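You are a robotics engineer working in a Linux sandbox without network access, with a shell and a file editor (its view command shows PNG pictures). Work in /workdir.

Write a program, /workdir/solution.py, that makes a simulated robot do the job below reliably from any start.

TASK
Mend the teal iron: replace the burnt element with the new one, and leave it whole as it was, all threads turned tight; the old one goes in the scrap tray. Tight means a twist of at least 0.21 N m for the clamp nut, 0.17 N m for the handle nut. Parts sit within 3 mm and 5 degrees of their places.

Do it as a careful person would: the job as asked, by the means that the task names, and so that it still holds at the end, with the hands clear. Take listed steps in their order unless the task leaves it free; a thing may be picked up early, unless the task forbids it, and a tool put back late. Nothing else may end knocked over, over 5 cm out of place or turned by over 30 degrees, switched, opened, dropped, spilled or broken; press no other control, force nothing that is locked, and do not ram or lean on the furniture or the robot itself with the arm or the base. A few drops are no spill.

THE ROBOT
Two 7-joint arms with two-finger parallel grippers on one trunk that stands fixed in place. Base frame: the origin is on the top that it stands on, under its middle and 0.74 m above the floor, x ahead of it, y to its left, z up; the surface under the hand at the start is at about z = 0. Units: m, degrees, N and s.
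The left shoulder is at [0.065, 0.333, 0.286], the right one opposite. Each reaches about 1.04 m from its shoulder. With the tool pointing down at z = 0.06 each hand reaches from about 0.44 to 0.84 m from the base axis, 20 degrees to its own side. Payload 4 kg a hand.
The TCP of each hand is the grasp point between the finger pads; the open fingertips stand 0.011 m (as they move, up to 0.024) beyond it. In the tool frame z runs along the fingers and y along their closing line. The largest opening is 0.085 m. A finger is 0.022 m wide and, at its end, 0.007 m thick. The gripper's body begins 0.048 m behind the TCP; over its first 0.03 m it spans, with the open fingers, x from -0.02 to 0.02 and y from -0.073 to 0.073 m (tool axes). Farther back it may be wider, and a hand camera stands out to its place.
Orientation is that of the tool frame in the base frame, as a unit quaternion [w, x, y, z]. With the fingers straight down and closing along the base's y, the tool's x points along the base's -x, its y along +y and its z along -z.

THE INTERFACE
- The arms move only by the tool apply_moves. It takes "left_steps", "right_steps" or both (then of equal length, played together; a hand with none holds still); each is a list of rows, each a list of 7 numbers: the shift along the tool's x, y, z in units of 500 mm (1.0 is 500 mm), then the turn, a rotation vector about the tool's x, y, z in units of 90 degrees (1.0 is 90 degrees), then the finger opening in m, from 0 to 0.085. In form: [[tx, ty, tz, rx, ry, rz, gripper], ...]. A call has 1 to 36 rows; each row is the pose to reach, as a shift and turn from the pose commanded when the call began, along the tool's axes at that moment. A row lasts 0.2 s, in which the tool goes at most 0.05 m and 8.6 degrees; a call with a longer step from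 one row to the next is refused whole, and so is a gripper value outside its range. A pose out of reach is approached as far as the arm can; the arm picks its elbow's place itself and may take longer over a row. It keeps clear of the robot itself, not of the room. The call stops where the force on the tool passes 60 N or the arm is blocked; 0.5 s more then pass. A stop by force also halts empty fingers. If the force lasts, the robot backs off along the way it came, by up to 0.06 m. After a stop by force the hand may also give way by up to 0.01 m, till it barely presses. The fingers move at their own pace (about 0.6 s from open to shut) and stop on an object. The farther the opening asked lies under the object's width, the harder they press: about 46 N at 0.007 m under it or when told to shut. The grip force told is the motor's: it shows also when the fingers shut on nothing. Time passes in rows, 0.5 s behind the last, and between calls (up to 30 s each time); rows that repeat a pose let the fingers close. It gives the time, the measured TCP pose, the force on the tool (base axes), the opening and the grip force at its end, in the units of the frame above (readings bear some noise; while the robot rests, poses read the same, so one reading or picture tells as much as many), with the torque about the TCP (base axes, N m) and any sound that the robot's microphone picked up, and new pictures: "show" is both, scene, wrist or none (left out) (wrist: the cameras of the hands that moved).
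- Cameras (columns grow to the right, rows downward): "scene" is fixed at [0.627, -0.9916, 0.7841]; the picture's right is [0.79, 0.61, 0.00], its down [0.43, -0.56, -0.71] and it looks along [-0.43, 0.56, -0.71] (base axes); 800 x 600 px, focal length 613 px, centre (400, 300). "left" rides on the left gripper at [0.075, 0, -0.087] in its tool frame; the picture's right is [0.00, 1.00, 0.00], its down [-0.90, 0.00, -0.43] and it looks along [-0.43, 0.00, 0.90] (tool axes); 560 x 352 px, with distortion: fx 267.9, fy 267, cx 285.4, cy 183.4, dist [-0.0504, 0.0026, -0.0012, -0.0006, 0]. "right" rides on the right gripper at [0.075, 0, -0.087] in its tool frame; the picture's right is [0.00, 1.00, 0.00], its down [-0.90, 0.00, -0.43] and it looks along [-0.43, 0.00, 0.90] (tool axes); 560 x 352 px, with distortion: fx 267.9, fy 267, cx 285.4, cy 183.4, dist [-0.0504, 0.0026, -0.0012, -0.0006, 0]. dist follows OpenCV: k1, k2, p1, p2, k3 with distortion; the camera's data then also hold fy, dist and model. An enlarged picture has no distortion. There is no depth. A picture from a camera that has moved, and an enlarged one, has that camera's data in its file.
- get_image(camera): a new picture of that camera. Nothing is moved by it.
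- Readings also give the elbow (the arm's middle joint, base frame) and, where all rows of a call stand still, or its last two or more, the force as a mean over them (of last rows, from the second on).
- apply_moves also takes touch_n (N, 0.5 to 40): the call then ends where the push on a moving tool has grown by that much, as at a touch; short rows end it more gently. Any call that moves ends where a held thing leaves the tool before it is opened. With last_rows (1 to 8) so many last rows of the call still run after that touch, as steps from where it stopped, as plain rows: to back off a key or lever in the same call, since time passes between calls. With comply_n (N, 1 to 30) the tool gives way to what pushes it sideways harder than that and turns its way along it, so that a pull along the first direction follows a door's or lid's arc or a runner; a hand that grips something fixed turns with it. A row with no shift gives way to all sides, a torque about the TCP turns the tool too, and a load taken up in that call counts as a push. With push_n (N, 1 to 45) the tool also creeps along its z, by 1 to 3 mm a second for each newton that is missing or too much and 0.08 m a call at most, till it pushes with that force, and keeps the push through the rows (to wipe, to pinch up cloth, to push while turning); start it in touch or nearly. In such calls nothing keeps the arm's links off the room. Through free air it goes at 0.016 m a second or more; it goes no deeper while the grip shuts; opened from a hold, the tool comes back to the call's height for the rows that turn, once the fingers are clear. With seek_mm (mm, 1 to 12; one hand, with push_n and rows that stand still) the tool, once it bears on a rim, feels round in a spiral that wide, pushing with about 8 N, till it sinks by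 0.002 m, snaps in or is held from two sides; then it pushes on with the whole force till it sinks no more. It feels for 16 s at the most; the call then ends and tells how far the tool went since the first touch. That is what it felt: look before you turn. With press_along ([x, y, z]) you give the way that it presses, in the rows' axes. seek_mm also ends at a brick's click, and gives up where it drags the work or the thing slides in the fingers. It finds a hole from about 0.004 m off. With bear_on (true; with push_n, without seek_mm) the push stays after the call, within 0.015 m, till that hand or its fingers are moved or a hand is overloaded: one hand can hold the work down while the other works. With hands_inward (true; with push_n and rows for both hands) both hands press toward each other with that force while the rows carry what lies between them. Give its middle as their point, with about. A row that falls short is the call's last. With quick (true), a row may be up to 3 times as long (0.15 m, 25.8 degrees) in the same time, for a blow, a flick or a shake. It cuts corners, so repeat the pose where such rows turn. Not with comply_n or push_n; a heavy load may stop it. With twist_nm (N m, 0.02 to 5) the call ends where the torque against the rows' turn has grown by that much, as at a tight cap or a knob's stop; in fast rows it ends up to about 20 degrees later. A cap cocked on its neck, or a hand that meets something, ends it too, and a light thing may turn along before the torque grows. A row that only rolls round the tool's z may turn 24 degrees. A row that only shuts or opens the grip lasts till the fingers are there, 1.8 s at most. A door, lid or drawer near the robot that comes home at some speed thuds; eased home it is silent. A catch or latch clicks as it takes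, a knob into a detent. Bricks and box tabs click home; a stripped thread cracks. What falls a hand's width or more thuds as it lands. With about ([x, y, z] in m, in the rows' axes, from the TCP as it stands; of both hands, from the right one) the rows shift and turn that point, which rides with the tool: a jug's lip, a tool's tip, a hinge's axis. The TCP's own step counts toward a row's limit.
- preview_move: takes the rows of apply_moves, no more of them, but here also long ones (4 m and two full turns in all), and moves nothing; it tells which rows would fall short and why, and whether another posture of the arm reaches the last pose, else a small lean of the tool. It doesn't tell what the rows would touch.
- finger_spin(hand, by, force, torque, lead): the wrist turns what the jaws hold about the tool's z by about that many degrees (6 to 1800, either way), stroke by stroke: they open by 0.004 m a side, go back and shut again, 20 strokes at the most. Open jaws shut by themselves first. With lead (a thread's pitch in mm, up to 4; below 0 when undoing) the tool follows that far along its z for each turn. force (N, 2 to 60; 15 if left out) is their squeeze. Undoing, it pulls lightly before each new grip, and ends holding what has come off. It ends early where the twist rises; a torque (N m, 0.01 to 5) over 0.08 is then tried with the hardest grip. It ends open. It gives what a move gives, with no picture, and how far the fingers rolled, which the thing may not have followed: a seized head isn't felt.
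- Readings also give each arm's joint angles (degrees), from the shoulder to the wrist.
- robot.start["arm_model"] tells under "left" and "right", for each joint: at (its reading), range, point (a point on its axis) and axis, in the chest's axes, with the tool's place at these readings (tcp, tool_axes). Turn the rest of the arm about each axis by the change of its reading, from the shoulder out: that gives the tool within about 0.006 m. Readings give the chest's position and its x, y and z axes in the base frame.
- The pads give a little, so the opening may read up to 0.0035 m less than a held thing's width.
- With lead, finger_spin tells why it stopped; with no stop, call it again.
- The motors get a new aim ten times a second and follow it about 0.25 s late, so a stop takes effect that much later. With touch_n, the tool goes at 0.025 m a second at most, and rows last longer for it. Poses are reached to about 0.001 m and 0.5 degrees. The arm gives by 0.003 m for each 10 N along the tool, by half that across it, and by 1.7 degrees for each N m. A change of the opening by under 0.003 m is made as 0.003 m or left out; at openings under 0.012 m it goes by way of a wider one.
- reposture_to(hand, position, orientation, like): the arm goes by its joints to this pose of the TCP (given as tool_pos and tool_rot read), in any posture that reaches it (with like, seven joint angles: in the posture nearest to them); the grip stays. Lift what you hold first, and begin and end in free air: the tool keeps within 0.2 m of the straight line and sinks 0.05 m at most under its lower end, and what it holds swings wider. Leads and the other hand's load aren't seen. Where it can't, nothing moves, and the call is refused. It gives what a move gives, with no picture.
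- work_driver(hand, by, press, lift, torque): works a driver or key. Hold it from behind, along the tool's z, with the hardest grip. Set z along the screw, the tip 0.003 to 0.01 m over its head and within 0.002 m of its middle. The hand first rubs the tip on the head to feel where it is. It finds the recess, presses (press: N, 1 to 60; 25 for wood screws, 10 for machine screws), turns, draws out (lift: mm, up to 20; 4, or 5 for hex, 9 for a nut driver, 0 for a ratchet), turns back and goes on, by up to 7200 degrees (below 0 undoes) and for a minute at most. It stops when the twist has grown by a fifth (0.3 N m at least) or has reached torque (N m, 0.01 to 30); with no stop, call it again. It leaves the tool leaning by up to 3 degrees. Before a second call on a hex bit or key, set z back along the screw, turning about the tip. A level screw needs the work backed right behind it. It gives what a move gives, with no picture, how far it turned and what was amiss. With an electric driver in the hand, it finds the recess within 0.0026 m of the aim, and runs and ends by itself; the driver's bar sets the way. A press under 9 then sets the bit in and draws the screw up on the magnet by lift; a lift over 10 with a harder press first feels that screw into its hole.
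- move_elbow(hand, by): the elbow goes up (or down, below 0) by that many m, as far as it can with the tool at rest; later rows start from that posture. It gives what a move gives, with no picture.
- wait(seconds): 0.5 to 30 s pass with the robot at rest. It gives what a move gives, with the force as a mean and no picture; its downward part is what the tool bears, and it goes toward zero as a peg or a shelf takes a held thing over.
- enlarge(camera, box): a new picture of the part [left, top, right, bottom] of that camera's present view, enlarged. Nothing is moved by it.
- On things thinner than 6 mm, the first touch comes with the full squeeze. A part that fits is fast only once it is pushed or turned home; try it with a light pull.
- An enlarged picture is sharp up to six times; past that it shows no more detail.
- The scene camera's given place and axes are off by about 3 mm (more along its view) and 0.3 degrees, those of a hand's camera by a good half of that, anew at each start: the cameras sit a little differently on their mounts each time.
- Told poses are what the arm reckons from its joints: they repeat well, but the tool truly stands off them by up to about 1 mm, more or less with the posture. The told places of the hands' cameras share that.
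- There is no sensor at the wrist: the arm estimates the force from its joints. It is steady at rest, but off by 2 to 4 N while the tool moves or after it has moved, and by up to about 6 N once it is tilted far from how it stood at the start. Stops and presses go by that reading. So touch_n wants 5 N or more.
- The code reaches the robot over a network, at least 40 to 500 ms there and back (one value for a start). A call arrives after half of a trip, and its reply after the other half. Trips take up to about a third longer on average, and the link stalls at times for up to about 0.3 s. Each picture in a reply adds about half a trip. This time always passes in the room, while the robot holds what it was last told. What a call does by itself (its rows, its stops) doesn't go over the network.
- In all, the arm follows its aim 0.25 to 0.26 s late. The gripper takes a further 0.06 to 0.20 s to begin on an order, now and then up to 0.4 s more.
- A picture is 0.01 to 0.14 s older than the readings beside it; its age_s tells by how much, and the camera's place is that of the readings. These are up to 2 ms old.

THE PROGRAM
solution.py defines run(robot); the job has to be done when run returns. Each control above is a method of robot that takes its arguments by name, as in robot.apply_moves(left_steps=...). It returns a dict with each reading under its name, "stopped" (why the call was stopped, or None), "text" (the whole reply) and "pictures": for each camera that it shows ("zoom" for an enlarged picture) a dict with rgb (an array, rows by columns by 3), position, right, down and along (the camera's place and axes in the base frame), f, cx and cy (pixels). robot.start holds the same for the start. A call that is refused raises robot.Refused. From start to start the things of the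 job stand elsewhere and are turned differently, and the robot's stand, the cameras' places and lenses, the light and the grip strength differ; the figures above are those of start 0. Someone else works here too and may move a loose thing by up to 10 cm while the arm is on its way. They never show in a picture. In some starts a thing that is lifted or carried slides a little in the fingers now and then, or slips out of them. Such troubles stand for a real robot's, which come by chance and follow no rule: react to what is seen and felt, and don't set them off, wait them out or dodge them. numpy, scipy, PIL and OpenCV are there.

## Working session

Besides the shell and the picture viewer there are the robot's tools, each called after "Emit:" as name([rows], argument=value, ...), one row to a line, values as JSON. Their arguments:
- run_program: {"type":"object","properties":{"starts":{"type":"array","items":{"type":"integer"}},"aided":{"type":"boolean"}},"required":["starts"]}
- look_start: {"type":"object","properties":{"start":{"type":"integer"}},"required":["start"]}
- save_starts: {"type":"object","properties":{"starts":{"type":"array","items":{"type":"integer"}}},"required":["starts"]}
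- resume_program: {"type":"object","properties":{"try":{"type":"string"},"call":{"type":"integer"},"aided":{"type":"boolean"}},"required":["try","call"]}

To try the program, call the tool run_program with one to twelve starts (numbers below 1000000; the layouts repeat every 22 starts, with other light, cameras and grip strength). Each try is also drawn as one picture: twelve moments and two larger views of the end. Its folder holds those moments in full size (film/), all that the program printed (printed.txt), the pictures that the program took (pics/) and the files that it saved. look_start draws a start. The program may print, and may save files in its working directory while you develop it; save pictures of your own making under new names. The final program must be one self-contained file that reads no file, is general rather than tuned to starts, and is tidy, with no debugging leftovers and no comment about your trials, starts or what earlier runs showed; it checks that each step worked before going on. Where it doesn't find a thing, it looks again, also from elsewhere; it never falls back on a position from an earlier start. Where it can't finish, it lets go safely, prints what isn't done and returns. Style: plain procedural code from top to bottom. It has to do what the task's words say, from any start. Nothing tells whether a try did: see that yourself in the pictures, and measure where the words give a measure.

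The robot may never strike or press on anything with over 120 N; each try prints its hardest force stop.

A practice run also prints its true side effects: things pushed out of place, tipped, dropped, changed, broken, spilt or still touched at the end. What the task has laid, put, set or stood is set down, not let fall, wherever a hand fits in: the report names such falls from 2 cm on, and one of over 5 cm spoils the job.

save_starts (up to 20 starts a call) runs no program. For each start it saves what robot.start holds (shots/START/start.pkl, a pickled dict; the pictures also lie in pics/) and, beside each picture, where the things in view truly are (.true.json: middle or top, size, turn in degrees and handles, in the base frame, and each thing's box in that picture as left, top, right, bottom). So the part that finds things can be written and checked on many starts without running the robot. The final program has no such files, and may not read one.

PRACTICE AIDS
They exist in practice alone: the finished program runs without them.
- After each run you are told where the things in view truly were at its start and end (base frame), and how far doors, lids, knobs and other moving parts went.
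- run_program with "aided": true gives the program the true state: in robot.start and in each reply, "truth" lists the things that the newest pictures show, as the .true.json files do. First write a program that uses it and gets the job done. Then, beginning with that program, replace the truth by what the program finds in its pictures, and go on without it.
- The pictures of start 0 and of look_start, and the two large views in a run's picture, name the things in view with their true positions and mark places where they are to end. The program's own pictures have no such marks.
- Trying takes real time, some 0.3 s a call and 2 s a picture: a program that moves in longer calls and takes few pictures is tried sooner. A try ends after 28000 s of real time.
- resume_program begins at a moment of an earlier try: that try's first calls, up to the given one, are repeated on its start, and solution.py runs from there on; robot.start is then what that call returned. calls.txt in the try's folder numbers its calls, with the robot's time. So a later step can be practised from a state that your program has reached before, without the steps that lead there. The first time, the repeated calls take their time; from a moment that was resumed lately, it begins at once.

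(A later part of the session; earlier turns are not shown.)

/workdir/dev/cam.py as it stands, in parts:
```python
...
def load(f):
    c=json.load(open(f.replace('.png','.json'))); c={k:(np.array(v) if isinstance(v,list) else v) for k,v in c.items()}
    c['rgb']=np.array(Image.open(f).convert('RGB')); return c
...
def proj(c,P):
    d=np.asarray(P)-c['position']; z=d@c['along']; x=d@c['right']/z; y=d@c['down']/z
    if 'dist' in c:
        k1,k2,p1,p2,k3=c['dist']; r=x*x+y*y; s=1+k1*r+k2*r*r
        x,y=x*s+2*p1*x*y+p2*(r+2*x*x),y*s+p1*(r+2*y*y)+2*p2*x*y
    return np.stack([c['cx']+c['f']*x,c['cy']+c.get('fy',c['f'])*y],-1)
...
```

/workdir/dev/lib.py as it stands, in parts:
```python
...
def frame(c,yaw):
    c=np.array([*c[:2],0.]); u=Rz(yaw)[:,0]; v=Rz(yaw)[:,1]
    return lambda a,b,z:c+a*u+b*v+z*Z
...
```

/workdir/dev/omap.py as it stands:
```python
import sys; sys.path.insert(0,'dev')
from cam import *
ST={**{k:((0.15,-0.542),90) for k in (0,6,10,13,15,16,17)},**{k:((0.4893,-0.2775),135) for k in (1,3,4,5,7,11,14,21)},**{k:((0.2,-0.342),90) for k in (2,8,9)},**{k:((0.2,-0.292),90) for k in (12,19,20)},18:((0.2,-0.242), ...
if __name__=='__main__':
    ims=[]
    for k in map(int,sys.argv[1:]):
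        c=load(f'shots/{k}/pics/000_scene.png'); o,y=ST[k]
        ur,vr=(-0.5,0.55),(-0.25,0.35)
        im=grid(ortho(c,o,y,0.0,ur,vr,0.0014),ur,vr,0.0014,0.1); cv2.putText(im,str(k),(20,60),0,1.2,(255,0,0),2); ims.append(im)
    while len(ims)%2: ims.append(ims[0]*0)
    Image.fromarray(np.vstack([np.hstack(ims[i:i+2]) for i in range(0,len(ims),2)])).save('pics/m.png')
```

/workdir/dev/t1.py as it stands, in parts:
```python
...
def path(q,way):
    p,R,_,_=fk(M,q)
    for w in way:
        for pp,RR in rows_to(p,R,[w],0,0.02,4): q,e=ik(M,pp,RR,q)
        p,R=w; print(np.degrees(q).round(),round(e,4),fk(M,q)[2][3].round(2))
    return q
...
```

```bash
cd /workdir; R=$(ls -d runs/* | tail -1); grep -e '>>' $R/log.txt | sed 's/, /,/g;s/>> //' | cut -c1-200 | head -100; tail -1 $R/calls.txt
```

```text
burnt [([0.488,-0.277,0.028],135.0,0)]
new [([0.488,-0.275,0.028],134.0,0)]
plate [([0.483,-0.27,0.024],135.0,0)]
clamp [([0.489,-0.278,0.044],-161.0,0)] ([0.4888,-0.2779,0.0636],[1.3,-0.6,-0.6],0.28,0.0281)
stroke 0 [0.044] ([0.4881,-0.2779,0.0633],[0.6,-3.9,3.6],0.26,0.0276)
stroke 1 [0.043] ([0.4886,-0.2775,0.0617],[-2.6,0.2,0.6],0.24,0.0276)
stroke 2 [0.043] ([0.4887,-0.278,0.0612],[-1.1,-2.8,0.0],0.16,0.0276)
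stroke 3 [0.042] ([0.4885,-0.2778,0.0609],[-1.0,-2.7,-0.2],0.24,0.0276)
stroke 4 [0.042] ([0.4888,-0.2778,0.0605],[-2.1,-4.1,0.4],0.26,0.0273)
stroke 5 [0.041] ([0.489,-0.2769,0.0603],[-2.5,0.2,0.7],0.22,0.0273)
stroke 6 [0.041] ([0.4889,-0.2779,0.0596],[-0.6,-4.4,2.0],0.19,0.0273)
stroke 7 [0.041] ([0.4891,-0.2776,0.0594],[0.9,-0.1,-1.3],0.09,0.0273)
stroke 8 [0.04] ([0.4891,-0.2777,0.059],[-1.1,-3.2,0.6],0.19,0.0273)
stroke 9 [0.04] ([0.4892,-0.2769,0.0588],[-0.3,-0.8,-0.7],0.11,0.0273)
stroke 10 [0.039] ([0.4891,-0.277,0.058],[-2.8,0.1,-0.3],0.28,0.0273)
stroke 11 [0.039] ([0.4888,-0.2777,0.0581],[-2.1,-2.7,3.2],0.15,0.0273)
stroke 12 [0.039] ([0.4889,-0.2778,0.0576],[0.7,-2.9,0.8],0.12,0.0273)
stroke 13 [0.038] ([0.4887,-0.2777,0.0569],[-0.5,-2.4,0.7],0.16,0.0273)
stroke 14 [0.038] ([0.4888,-0.2776,0.0562],[-0.8,-1.4,1.2],0.13,0.0273)
stroke 15 [0.037] ([0.489,-0.2773,0.056],[-3.2,-1.8,-1.0],0.23,0.0273)
stroke 16 [0.037] ([0.4888,-0.2778,0.0558],[-0.2,-2.7,0.6],0.21,0.0273)
stroke 17 [0.037] ([0.489,-0.2773,0.0554],[-2.0,0.4,1.5],0.19,0.0273)
stroke 18 [0.036] ([0.489,-0.2768,0.0545],[1.5,1.7,0.2],-0.18,0.0268)
held ([0.489,-0.2769,0.0544],[1.3,2.0,0.3],0.09,0.0268)
tight [([0.488,-0.277,0.036],-178.0,0)] ([0.4889,-0.2777,0.0548],[1.5,-1.7,0.2],0.24,0.038)
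step 312 [180.0] 0.47 False
step 309 [179.0] 0.67 False
step 306 [178.0] 0.62 False
step 303 [178.0] 0.61 False
step 300 [178.0] 0.44 False
step 297 [177.0] 0.52 False
open ([0.4893,-0.2778,0.055],[2.0,0.4,-1.6],0.1,0.0385)
399 776.8 s apply_moves
```

```bash
cd /workdir; python3 dev/omap.py 0 6 13 16 2 9 12 18; python3 - <<'E'
import json,sys,numpy as np
sys.path.insert(0,'dev'); from omap import ST
for k in range(22):
    T=json.load(open(f'shots/{k}/pics/000_scene.true.json'))['things']; o,y=ST[k]; a=np.radians(y); U=np.array([[np.cos(a),np.sin(a)],[-np.sin(a),np.cos(a)]])
    s=''
    for n in ('leaflet','scrap tray','new element'):
        t=[t for t in T if t['name']==n]
        if t: t=t[0]; p=U@(np.array(t.get('centre',t.get('top'))[:2])-o); s+=f" {n[:4]} {p[0]:.2f},{p[1]:.2f},{(t['yaw']-y+180)%360-180:.0f}"
    print(k,'ABCDE'[[-0.542,-0.2775,-0.342,-0.292,-0.242].index(o[1])],s)
E
```

```text
0 A  leaf -0.01,0.32,9 scra -0.21,-0.03,9 new  0.27,-0.09,-42
1 B  leaf -0.09,0.30,-14 scra -0.25,0.02,24 new  0.26,-0.05,27
2 C  scra -0.23,-0.02,29 new  0.25,0.02,70
3 B  leaf -0.10,0.25,9 scra -0.24,-0.03,10 new  0.27,-0.09,148
4 B  leaf -0.04,0.34,12 scra -0.26,-0.04,-9 new  0.27,-0.07,158
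5 B  leaf -0.08,0.27,-2 scra -0.25,-0.03,20 new  0.19,-0.07,108
6 A  scra -0.23,0.07,12 new  0.26,-0.06,158
7 B  leaf -0.03,0.30,11 scra -0.20,-0.00,-6 new  0.25,-0.06,-170
8 C  new  0.27,-0.12,-38
9 C  scra -0.21,-0.01,-5 new  0.23,-0.11,-9
10 A  leaf 0.12,0.32,-12 scra -0.24,0.01,-8 new  0.28,-0.05,-7
11 B  leaf -0.09,0.30,4 scra -0.23,0.04,-28 new  0.23,-0.04,-173
12 D  scra -0.21,0.02,-17 new  0.26,-0.01,120
13 A  leaf 0.03,0.31,9 scra -0.22,0.03,-22 new  0.26,-0.08,-44
14 B  leaf -0.11,0.30,11 scra -0.21,0.01,-9 new  0.28,-0.08,72
15 A  leaf -0.00,0.33,10 scra -0.25,-0.04,-4 new  0.27,-0.08,119
16 A  leaf 0.12,0.33,7 scra -0.26,-0.00,22 new  0.29,-0.09,-73
17 A  scra -0.23,0.00,15 new  0.25,-0.12,-11
18 E  scra -0.25,-0.03,14 new  0.29,0.02,93
19 D  scra -0.26,0.04,-5 new  0.27,-0.01,90
20 D  scra -0.22,-0.02,16 new  0.21,-0.00,76
21 B  leaf -0.03,0.29,0 scra -0.23,0.04,19 new  0.15,-0.12,-178
```

View /workdir/pics/m.png

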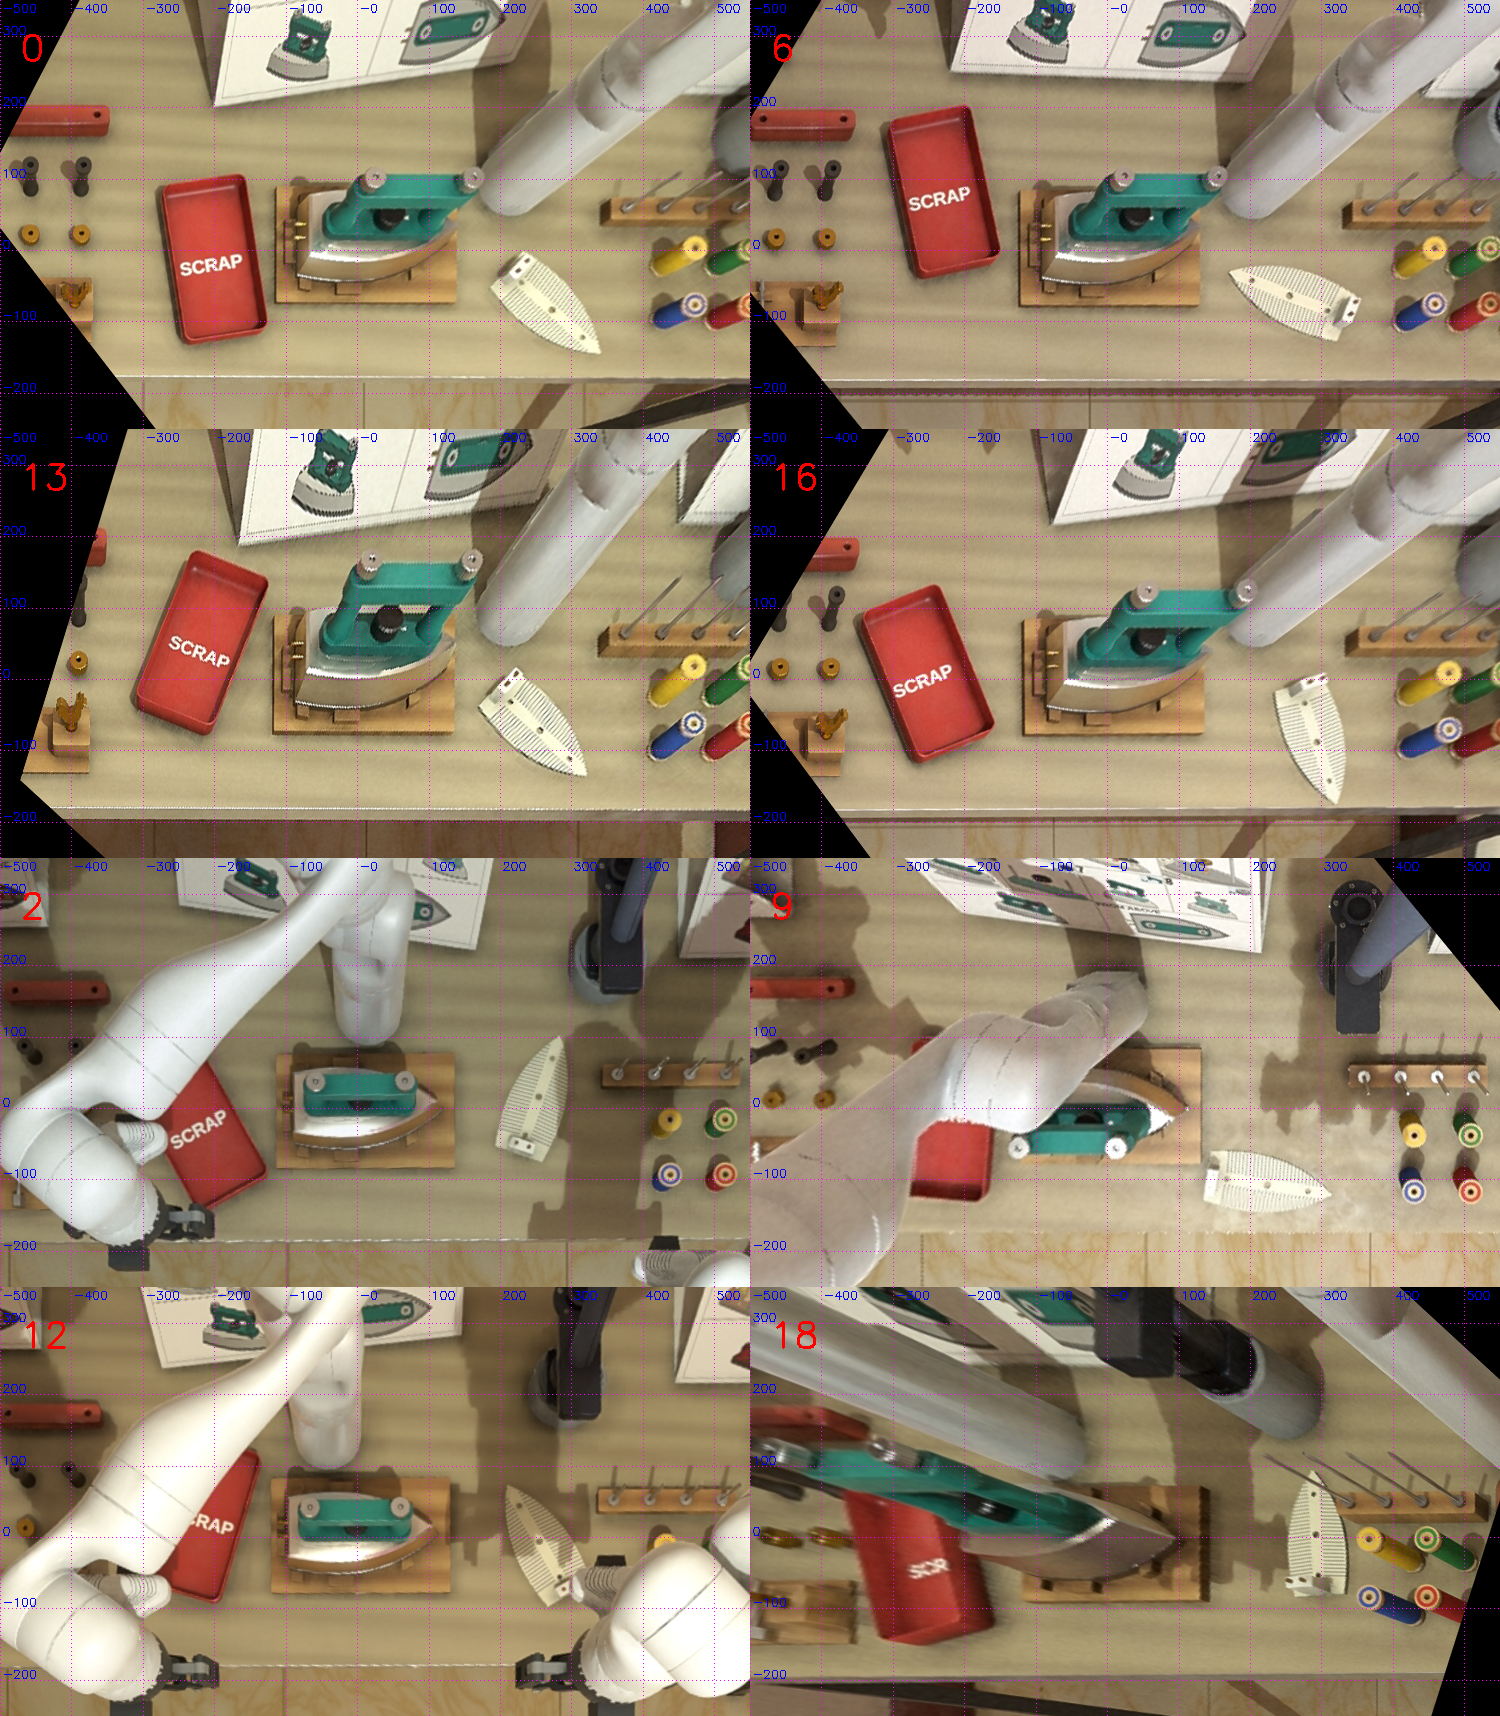

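```bash
cd /workdir; cat > dev/t2.py <<'E'
import sys; sys.path[:0]=['.','dev']
from cam import *; from omap import ST; from lib import frame,Rz
from kin import *
def line(im,c,P,col):
    P=np.array(P,float); P=np.concatenate([np.linspace(a,b,12) for a,b in zip(P,P[1:])]); P=P[(P-c['position'])@c['along']>0.05]
    cv2.polylines(im,[(proj(c,P)*16).astype(np.int32)],False,col,1,cv2.LINE_AA,4)
ims=[]
for k in (4,13,18,14):
    c=load(f'shots/{k}/pics/000_scene.png'); im=c['rgb'].copy(); F=frame(*ST[k])
    for v in (-0.18,0.45,0.5): line(im,c,[F(-0.8,v,0),F(1.0,v,0)],(255,0,255))
    line(im,c,[(0,0,0),(0,0,1)],(0,255,0))
    for z in (0,0.1,0.2,0.3,0.4,0.5): line(im,c,[(0.06*np.cos(a),0.06*np.sin(a),z) for a in np.linspace(0,6.3,12)],(0,255,0))
    for t in json.load(open(f'shots/{k}/pics/000_scene.true.json'))['things']:
        if t['name']=='leaflet':
            G=frame(t['centre'],t['yaw']); line(im,c,[G(-.21,-.0965,0),G(.21,-.0965,0),G(.21,.06,.265),G(-.21,.06,.265),G(-.21,-.0965,0)],(255,0,0))
    ims.append(im)
Image.fromarray(np.vstack([np.hstack(ims[:2]),np.hstack(ims[2:])])).save('pics/m.png')
E
python3 dev/t2.py
```

```text
(no output)
```

View /workdir/pics/m.png

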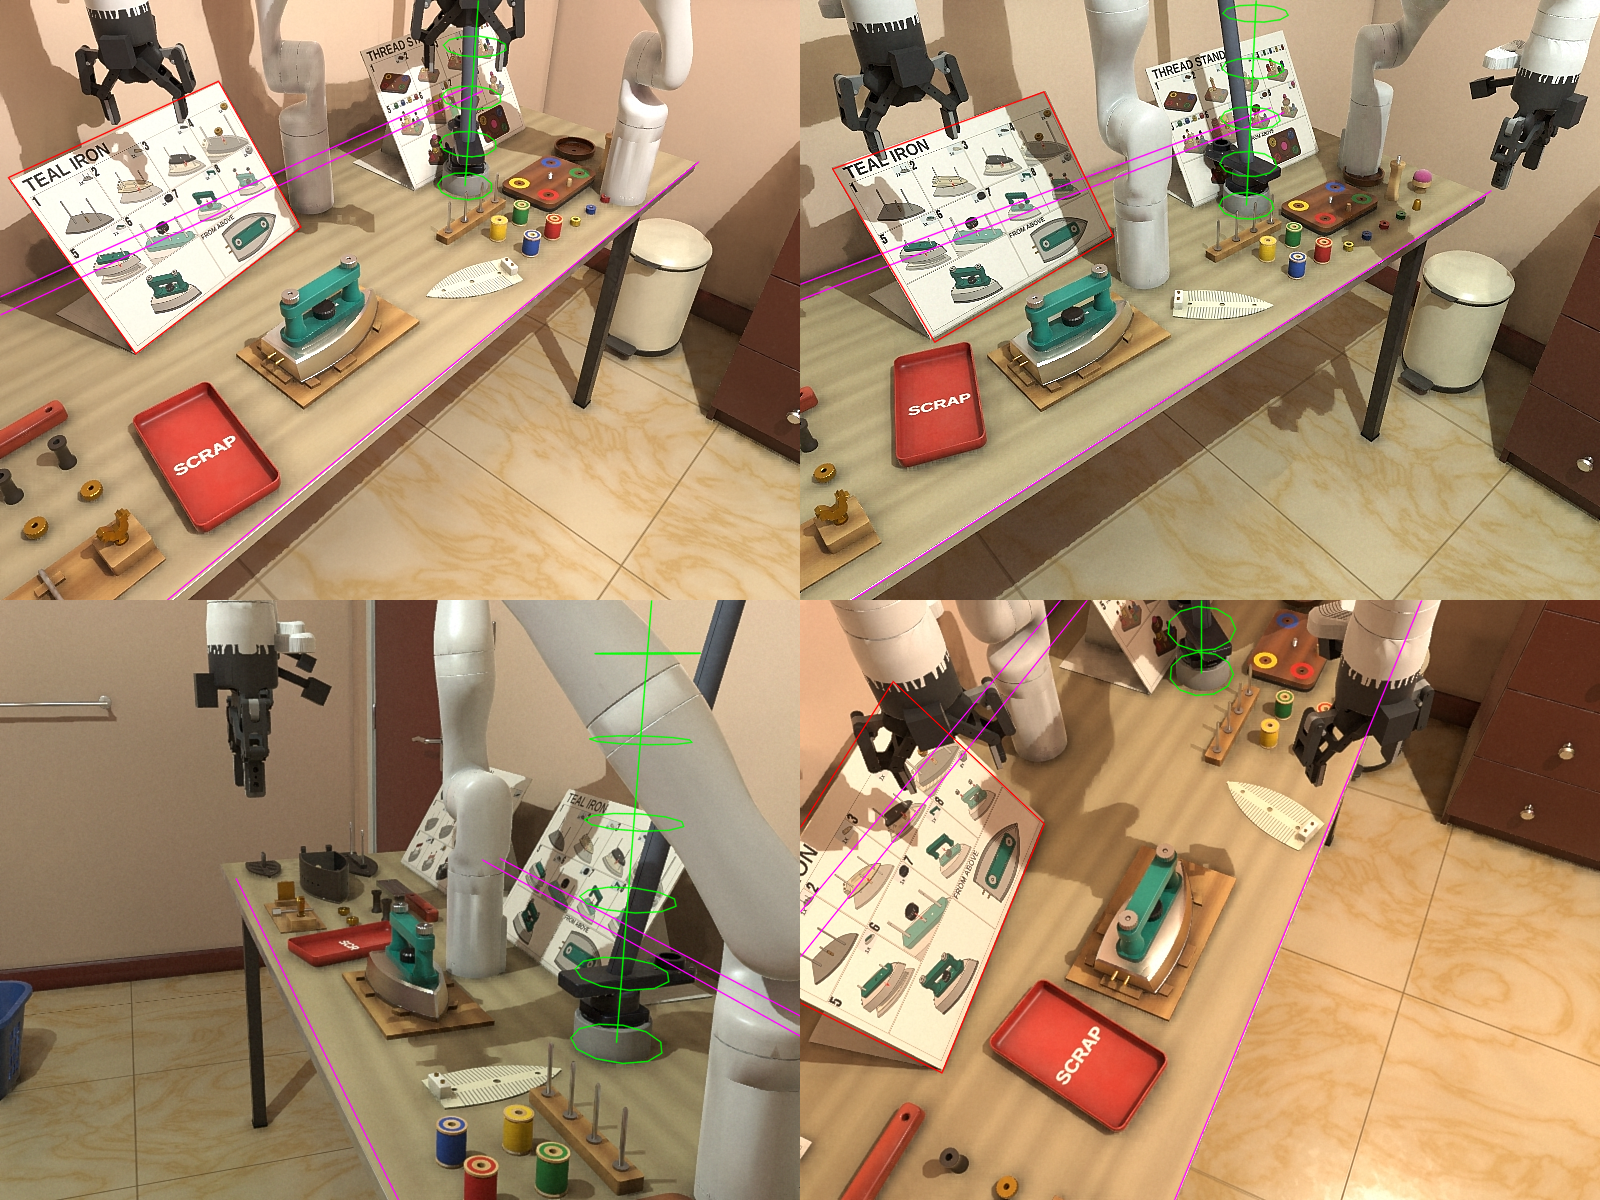

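```bash
cd /workdir; ls; ls dev runs | head -80; cat kin.py; cat dev/lib.py
```

```text
dev
kin.py
mk.sh
mont.py
pics
runs
shots
solution.py
start0
dev:
cam.py
emu.py
lib.py
omap.py
part1.py
t1.py
t2.py

runs:
003_start4
004_start3
005_start3
006_start3
007_start3
008_start3
009_start1
009_start18
009_start20
009_start4
009_start5
009_start7
010_start4
010_start5
010_start7
011_start4
011_start5
011_start7
012_start4
013_start4
014_start4
015_start4
016_start4
017_start4
018_start4
019_start4
020_start4
021_start4
022_start4
023_start4
024_start4
025_start4
import numpy as np, pickle
from scipy.spatial.transform import Rotation as Rot
def model(s,h):
    m=s['arm_model'][h]; C=np.array(s['chest axes']).T; c=np.array(s['chest position'])
    return dict(at=np.radians(m['at']),rng=np.radians(m['range']),P=np.array(m['point'])@C.T+c,A=np.array(m['axis'])@C.T,tcp=C@np.array(m['tcp'])+c,R=C@np.array(m['tool_axes']).T)
def fk(M,q):
    R=np.eye(3);t=np.zeros(3);P=[];A=[]
    for i in range(7):
        p=R@M['P'][i]+t;a=R@M['A'][i];a/=np.linalg.norm(a);P.append(p);A.append(a)
        Q=Rot.from_rotvec(a*(q[i]-M['at'][i])).as_matrix()
        R=Q@R;t=Q@(t-p)+p
    return R@M['tcp']+t,R@M['R'],np.array(P),np.array(A)
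def ik(M,p,R,q0,n=200):
    q=q0.copy()
    for _ in range(n):
        x,Q,P,A=fk(M,q)
        e=np.r_[p-x,0.3*Rot.from_matrix(R@Q.T).as_rotvec()]
        if np.linalg.norm(e)<1e-5:break
        J=np.r_[np.cross(A,x-P).T,0.3*A.T]
        for k in range(2):
            d=J.T@np.linalg.solve(J@J.T+1e-5*np.eye(6),e)
            bad=((q<=M['rng'][:,0]+1e-6)&(d<0))|((q>=M['rng'][:,1]-1e-6)&(d>0))
            J[:,bad]=0
        d*=min(1,0.2/np.abs(d).max())
        q=np.clip(q+d,M['rng'][:,0],M['rng'][:,1])
    return q,np.linalg.norm(e)
if __name__=='__main__':
    s=pickle.load(open('shots/0/start.pkl','rb'))
    for h in ('left','right'):
        M=model(s,h)
        x,R,P,A=fk(M,np.zeros(7));print(h,np.round(P,4),np.round(A,3),x,np.round(R,3),sep='\n')
    D=np.diag([-1.,1,-1])
    for nm,c,yaw in (('A',(0.15,-0.542),90),('B',(0.489,-0.278),135),('C',(0.2,-0.342),90),('D',(0.2,-0.292),90),('E',(0.2,-0.242),90)):
        u=np.array([np.cos(np.radians(yaw)),np.sin(np.radians(yaw))])
        for pn,d,z in (('rear nut',-0.057,0.145),('front nut',0.057,0.145),('rear nut up',-0.057,0.19),('clamp',0,0.052),('knob',0,0.087),('hi',0,0.2)):
            p=np.r_[c+u*d,z];o=[]
            for h in ('left','right'):
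                M=model(s,h);q,e=ik(M,p,D,M['at'])
                w=p+[0,0,0.3095]-M['P'][1]
                o.append(f'{h} e={e*1000:5.1f} d={np.linalg.norm(w):.3f} {np.round(np.degrees(q)).astype(int)}')
            print(nm,pn.ljust(12),*o)
import numpy as np, pickle, time, json
from scipy.spatial.transform import Rotation as Rot
np.set_printoptions(precision=4,suppress=True,linewidth=200)
S={}; Z=np.array([0,0,1.])
def log(*a):
    with open('log.txt','a') as f: print(*a,file=f)
def init(robot):
    S['robot']=robot; S['r']=dict(robot.start); S['grip']={}; S['cmd']={}; S['n']=0; S['truth']={}
    for h in ('left','right'):
        S['grip'][h]=min(0.085,robot.start[h+'_gripper_width']) if robot.start[h+'_grasp_force']<3 else 0.0
        S['cmd'][h]=pose(h)
def call(name,quiet=False,**k):
    try: r=getattr(S['robot'],name)(**k)
    except S['robot'].Refused as e:
        log('REFUSED',name,e); raise
    S['r'].update(r); S['n']+=1
    if not quiet and name not in('enlarge','get_image'):
        ks={a:b for a,b in k.items() if 'steps' not in a}
        h=k.get('hand') or ('left' if 'left_steps' in k else 'right')
        extra=[l for l in r['text'].split('\n') if not l.startswith(("left_","right_","time","chest","left joints","right joints","stop"))]
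        R=S['r']
        log(f"{S['n']} [{R['time']:.1f}] {h[0]} {name[:6]} {ks or ''} p{R[h+'_tool_pos']} F{R[h+'_wrist_force']} T{R[h+'_ft_torque']} w{R[h+'_gripper_width']} g{R[h+'_grasp_force']} q{[round(x) for x in R[h+'_joint angles']]} {(r['stopped'] or '')[:110]} {extra or ''}")
        if r['stopped'] or name!='apply_moves' and name!='wait' or 'push_n' in k or 'out of reach' in r['text']: S['cmd'][h]=pose(h)
    return r
def pose(h):
    w,x,y,z=S['r'][h+'_tool_rot']
    return np.array(S['r'][h+'_tool_pos']),Rot.from_quat([x,y,z,w]).as_matrix()
def Rz(a): return Rot.from_euler('z',a,degrees=True).as_matrix()
def Ry(a): return Rot.from_euler('y',a,degrees=True).as_matrix()
def Rx(a): return Rot.from_euler('x',a,degrees=True).as_matrix()
def down(yaw,lean=0,side=0):
    return Rz(yaw)@np.diag([1.,-1,-1])@Ry(lean)@Rx(side)
def rows_to(p0,R0,way,grip,step=0.04,turn=8):
    rows=[];pa,Ra=p0,R0
    for p,R in way:
        rv=Rot.from_matrix(Ra.T@R).as_rotvec()
        n=int(max(1,np.ceil(np.linalg.norm(p-pa)/step),np.ceil(np.degrees(np.linalg.norm(rv))/turn)))
        for i in range(1,n+1):
            rows.append((pa+(p-pa)*i/n,Ra@Rot.from_rotvec(rv*i/n).as_matrix()))
        pa,Ra=p,R
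    return rows
def play(h,rows,**k):
    r=None
    while rows:
        p0,R0=S['cmd'][h]; part=rows[:36]; rows=rows[36:]
        steps=[[*map(float,R0.T@(p-p0)/0.5),*map(float,np.degrees(Rot.from_matrix(R0.T@R).as_rotvec())/90),float(g)] for p,R,g in part]
        S['cmd'][h]=part[-1][:2]; S['grip'][h]=part[-1][2]
        r=call('apply_moves',**{h+'_steps':steps},**k)
        if 'out of reach' in r['text'] or (r['stopped'] and not ('touch_n' in k or 'twist_nm' in k or 'push_n' in k)): raise RuntimeError(r['text'][-300:])
        if r is None or r['stopped']: return r
    return r
def go(h,*way,grip=None,step=0.04,turn=8,hold=0,**k):
    if grip is not None: S['grip'][h]=grip
    rows=rows_to(*S['cmd'][h],[(np.array(p,float),R) for p,R in way],grip,step,turn); rows+=[rows[-1]]*hold
    return play(h,[(p,R,S['grip'][h]) for p,R in rows],**k)
def shift(h,d,**k):
    p,R=S['cmd'][h]; return go(h,(p+np.array(d),R),**k)
def grip(h,g,n=1,**k):
    return play(h,[(*S['cmd'][h],g)]*n,**k)
def truth(names=(),cam='scene'):
    r=call('get_image',camera=cam)
    T=[t for t in r.get('truth',[]) if 'centre' in t]
    for t in T:
        if any(n in t['name'] for n in names): log('   truth',*t.values())
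    return T
def campose(h):
    p,R=pose(h)
    return p+R@np.array([0.075,0,-0.087]),R@np.array([[0,1,0],[-0.903,0,-0.43],[-0.43,0,0.903]]).T
def zoom(cam,P,half):
    if cam=='scene':
        c=S.get('scene')
        if c is None: c=S['scene']=call('get_image',camera='scene')['pictures']['scene']
        o=c['position'];A=np.array([c['right'],c['down'],c['along']]).T;f,cx,cy=c['f'],c['cx'],c['cy'];W,H=800,600
    else:
        o,A=campose(cam);f,cx,cy=268,283,180;W,H=560,352
    v=A.T@(np.array(P)-o);u=cx+f*v[0]/v[2];w=cy+f*v[1]/v[2]
    hw=min(W/2,max(W/12,f*half/v[2]));hh=hw*H/W
    u=np.clip(u,hw,W-hw);w=np.clip(w,hh,H-hh)
    return call('enlarge',camera=cam,box=[int(u-hw),int(w-hh),int(u+hw),int(w+hh)])
def view(h,P,yaw,dist,lean=0,**k):
    R=down(yaw,lean); al=R@np.array([-0.43,0,0.903])
    return go(h,(np.array(P)-al*dist-R@np.array([0.075,0,-0.087]),R),**k)
def frame(c,yaw):
    c=np.array([*c[:2],0.]); u=Rz(yaw)[:,0]; v=Rz(yaw)[:,1]
    return lambda a,b,z:c+a*u+b*v+z*Z
def yaw_of(h):
    R=S['cmd'][h][1]; return np.degrees(np.arctan2(R[1,0],R[0,0]))
def roll(p,a,b,g,dz=0,per=23.5):
    n=int(np.ceil(abs(b-a)/per)); return [(p+Z*dz*i/n,down(a+(b-a)*i/n),g) for i in range(1,n+1)]
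def lower(h,z,**k):
    p,R=S['cmd'][h]
    if p[2]>z+0.008: go(h,((p[0],p[1],z+0.008),R))
    return go(h,((p[0],p[1],z-0.006),R),touch_n=6,step=0.002,**k)
```

```bash
cd /workdir; cat dev/cam.py; cat dev/part1.py; cat mont.py; cat mk.sh
```

```text
import numpy as np, json, cv2
from PIL import Image
np.set_printoptions(precision=4,suppress=True,linewidth=200)
def load(f):
    c=json.load(open(f.replace('.png','.json'))); c={k:(np.array(v) if isinstance(v,list) else v) for k,v in c.items()}
    c['rgb']=np.array(Image.open(f).convert('RGB')); return c
def ray(c,u,v): return c['along']+c['right']*(u-c['cx'])/c['f']+c['down']*(v-c['cy'])/c['f']
def hit(c,u,v,n,d):
    r=ray(c,u,v); return c['position']+r*(d-np.dot(n,c['position']))/np.dot(n,r)
def proj(c,P):
    d=np.asarray(P)-c['position']; z=d@c['along']; x=d@c['right']/z; y=d@c['down']/z
    if 'dist' in c:
        k1,k2,p1,p2,k3=c['dist']; r=x*x+y*y; s=1+k1*r+k2*r*r
        x,y=x*s+2*p1*x*y+p2*(r+2*x*x),y*s+p1*(r+2*y*y)+2*p2*x*y
    return np.stack([c['cx']+c['f']*x,c['cy']+c.get('fy',c['f'])*y],-1)
def ortho(c,o,yaw,z,ur,vr,res):
    a=np.radians(yaw);U=np.array([np.cos(a),np.sin(a),0]);V=np.array([-np.sin(a),np.cos(a),0])
    us=np.arange(ur[0],ur[1],res);vs=np.arange(vr[1],vr[0],-res)
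    P=np.array([o[0],o[1],z])+us[None,:,None]*U+vs[:,None,None]*V
    m=proj(c,P).astype(np.float32)
    m[(P-c['position'])@c['along']<0.01]=-5
    return cv2.remap(c['rgb'],m[...,0]-.5,m[...,1]-.5,cv2.INTER_LINEAR)
def grid(im,ur,vr,res,step):
    im=im.copy()
    for u in np.arange(np.ceil(ur[0]/step)*step,ur[1],step):
        x=int(round((u-ur[0])/res)); im[::4,min(x,im.shape[1]-1)]=(255,0,255); cv2.putText(im,f'{u*1000:.0f}',(x+2,12),0,0.4,(0,0,255))
    for v in np.arange(np.ceil(vr[0]/step)*step,vr[1],step):
        y=int(round((vr[1]-v)/res)); im[min(y,im.shape[0]-1),::4]=(255,0,255); cv2.putText(im,f'{v*1000:.0f}',(2,y-2),0,0.4,(0,0,255))
    return im
def run(robot):
    init(robot); h='right'
    F=frame((0.4896,-0.2777),135); R=down(315)
    def tz(n): return [(t['centre'],t['yaw'],t['tilt']) for t in truth() if n in t['name']]
    def rd(): return S['r']['right_tool_pos'],S['r']['right_wrist_force'],S['r']['right_ft_torque'][2],S['r']['right_gripper_width']
    S['cmd'][h]=(F(-0.012,0,0.042),R)
    grip(h,0); go(h,(F(-0.012,0,0.057),R),hold=1,step=0.005); go(h,(F(-0.012,0,0.042),R),hold=1,step=0.005)
    Q=down(315,0,4)
    grip(h,0.076); go(h,(F(-0.016,0.006,0.045),Q))
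    go(h,(F(-0.016,0.006,0.028),Q),touch_n=5,step=0.002)
    shift(h,(0,0,0.0015)); grip(h,0)
    grip(h,0.076); go(h,(F(-0.016,0.006,0.045),Q),(F(-0.012,0,0.042),R)); grip(h,0)
    shift(h,(0,0,0.13),step=0.015,hold=2); t=tz('burnt'); log('>> burnt',t); assert t[0][0][2]<0.04
    go(h,(F(0.22,0.07,0.172),R),step=0.02); lower(h,0.023); grip(h,0.072); shift(h,(0,0,0.18))
    def pinch(G,yaw,z):
        R=down(yaw,12); return G(-0.078,0,z+0.0065)-R[:,2]*0.023,R
    p,R=pinch(F,135,0.016)
    go(h,(F(0,0,0.22),down(315)),(F(0,0,0.22),down(405)),(p+Z*0.15,R),grip=0.048)
    go(h,(p+Z*0.11-R[:,2]*0.0,R),(p+Z*0.01,R),(p,R),step=0.015,hold=2); grip(h,0)
    shift(h,(0,0,0.13),step=0.015,hold=2)
    p,R=pinch(frame((0.703,-0.429),36),36,0.004)
    go(h,(p+Z*0.15,R),step=0.03); lower(h,p[2]); grip(h,0.048); shift(h,(0,0,0.18))
    G=frame(np.array([0.348,-0.031])-0.002*Rz(-67)[:2,0],-67)
    p,R=pinch(G,-67,0)
    go(h,(F(0,0,0.22),down(315)),(p+Z*0.15,R))
    go(h,(p,R),step=0.02,hold=2); grip(h,0)
    shift(h,(0,0,0.16),step=0.02)
    p,R=pinch(F,135,0.016)
    go(h,(F(0.03,0,0.2),down(30,12)),(p+Z*0.13,R),step=0.03,turn=6,hold=2)
    go(h,(p+Z*0.10,R),step=0.002,touch_n=5); go(h,(p-Z*0.005,R),step=0.005,touch_n=6); t=tz('new'); log('>> new',t); assert t[0][0][2]<0.03
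    grip(h,0.048); shift(h,(0,0,0.16),step=0.02)
    R=down(315)
    def fetch(p,g,z):
        go(h,(p*[1,1,0]+Z*0.2,R),grip=g); go(h,(p+Z*0.09,R),hold=2); zoom(h,p-Z*0.02,0.1); go(h,(p,R),step=0.02,hold=1); grip(h,0); go(h,(p*[1,1,0]+Z*z,R),step=0.02)
    go(h,(F(0,0,0.22),down(405)))
    fetch(F(0.22,0.07,0.0235),0.072,0.18)
    go(h,(F(-0.012,0,0.18),R),(F(-0.012,0,0.165),R),step=0.02,hold=2)
    go(h,(F(-0.012,0,0.035),R),step=0.004,touch_n=6); t=tz('pressure'); log('>> plate',t); assert t[0][0][2]<0.026
    grip(h,0.072); shift(h,(0,0,0.15))
    F=frame((0.4893,-0.2774),135)
    def screw(p,a,b,op,pitch,name,lim,steps):
        if S['r']['right_tool_pos'][2]>(0.065 if name=='clamp' else 0.155):
            r=play(h,[(*S['cmd'][h],0)]*2,push_n=6,seek_mm=2); log('>> seek',tz(name),rd(),r['stopped'])
        p=np.r_[p[:2],S['r']['right_tool_pos'][2]]; y=315
        go(h,(p,down(y))); play(h,roll(p,y,a,0))
        p=p-Z*0.001
        for i in range(lim):
            dz=-pitch*(a-b)/360
            r=play(h,roll(p,a,b,0,dz=dz,per=15),twist_nm=0.3); p=p+Z*dz
            log('>> stroke',i,[t[0][2] for t in tz(name)],rd())
            if r['stopped']: break
            grip(h,op); play(h,roll(p,b,a,op)); grip(h,0)
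        call('wait',seconds=0.5); log('>> held',rd()); grip(h,op); call('wait',seconds=0.5); log('>> tight',tz(name),rd())
        y=yaw_of(h); y+=360*round(((a+b)/2-y)/360)
        p=S['cmd'][h][0]; play(h,roll(p,y,315,op)); grip(h,0); y=315
        for i in range(steps):
            r=play(h,roll(p,y,y-3,0)+[(p,down(y-3),0)]*2); y-=3; log('>> step',y,[t[1] for t in tz(name)],rd()[2],'heard' in r['text'])
        grip(h,op); call('wait',seconds=0.5); log('>> open',rd()); shift(h,(0,0,0.2-p[2]))
    fetch(F(0.17,0,0.026),0.04,0.18)
    go(h,(F(0,0,0.18),R),(F(0,0,0.105),R),step=0.02,hold=2)
    go(h,(F(0,0,0.05),R),step=0.002,touch_n=6); t=tz('clamp'); log('>> clamp',t,rd()); assert t[0][0][2]<0.06
    screw(F(0,0,0),375,255,0.038,0.00125,'clamp',27,6)
    fetch(F(0.03,0.15,0.059),0.06,0.21)
    go(h,(F(0,0,0.21),R),step=0.02,hold=2); go(h,(F(0,0,0.16),R),step=0.005,touch_n=6); zoom(h,F(-0.03,0,0.15),0.08)
    r=go(h,(F(0,0,0.068),R),step=0.004,touch_n=6); t=tz('hood'); log('>> hood',t,rd()); assert t[0][0][2]<0.041
    grip(h,0.06); shift(h,(0,0,0.13))
    fetch(F(0.155,-0.13,0.0245),0.05,0.19)
    go(h,(F(0,0,0.19),R),(F(0,0,0.11),R),step=0.02,hold=2); go(h,(F(0,0,0.08),R),step=0.002,touch_n=6); log('>> knob',tz('knob'),rd())
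    r=play(h,[(*S['cmd'][h],0)]*2,push_n=30,seek_mm=2); log('>> seek',tz('knob'),rd(),r['stopped'],'heard' in r['text'])
    shift(h,(0,0,0.002),hold=2); log('>> pull',tz('knob'),rd()); shift(h,(0,0,0.002),hold=2); log('>> pull',tz('knob'),rd()); shift(h,(0,0,-0.003))
    grip(h,0.05); shift(h,(0,0,0.12))
    fetch(F(-0.06,-0.13,0.06),0.05,0.21)
    go(h,(F(0,0,0.21),R),step=0.02,hold=2); zoom(h,F(-0.03,0,0.2),0.06); go(h,(F(0,0,0.115),R),step=0.003,touch_n=6); t=tz('iron handle'); log('>> handle',t,rd()); assert t[0][0][2]<0.093
    grip(h,0.05); shift(h,(0,0,0.08))
    for k,u in enumerate((-0.057,0.057)):
        fetch(F(0.05+0.05*k,-0.13,0.0265),0.036,0.19)
        go(h,(F(u,0,0.19),R),(F(u,0,0.165),R),step=0.02,hold=2); zoom(h,F(u,0,0.14),0.03)
        go(h,(F(u,0,0.14),R),step=0.002,touch_n=6); log('>> nut',tz('handle nut'),rd())
        screw(F(u,0,0),515,235,0.036,0.001,'handle nut',11,6+14*k)
import sys
from PIL import Image, ImageDraw
out=sys.argv[1]; n=int(sys.argv[2]); w=int(sys.argv[3]); fs=sys.argv[4:]
ims=[Image.open(f).convert('RGB') for f in fs]
h=max(int(w*i.height/i.width) for i in ims)
W=Image.new('RGB',(n*w,h*((len(ims)+n-1)//n)))
for j,i in enumerate(ims):
    W.paste(i.resize((w,int(w*i.height/i.width)),Image.LANCZOS),((j%n)*w,(j//n)*h))
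    ImageDraw.Draw(W).text(((j%n)*w+3,(j//n)*h+3),fs[j].split('/')[-1],fill=(255,0,255))
W.save(out)
#!/bin/sh
cat /workdir/dev/lib.py - > /workdir/solution.py
```

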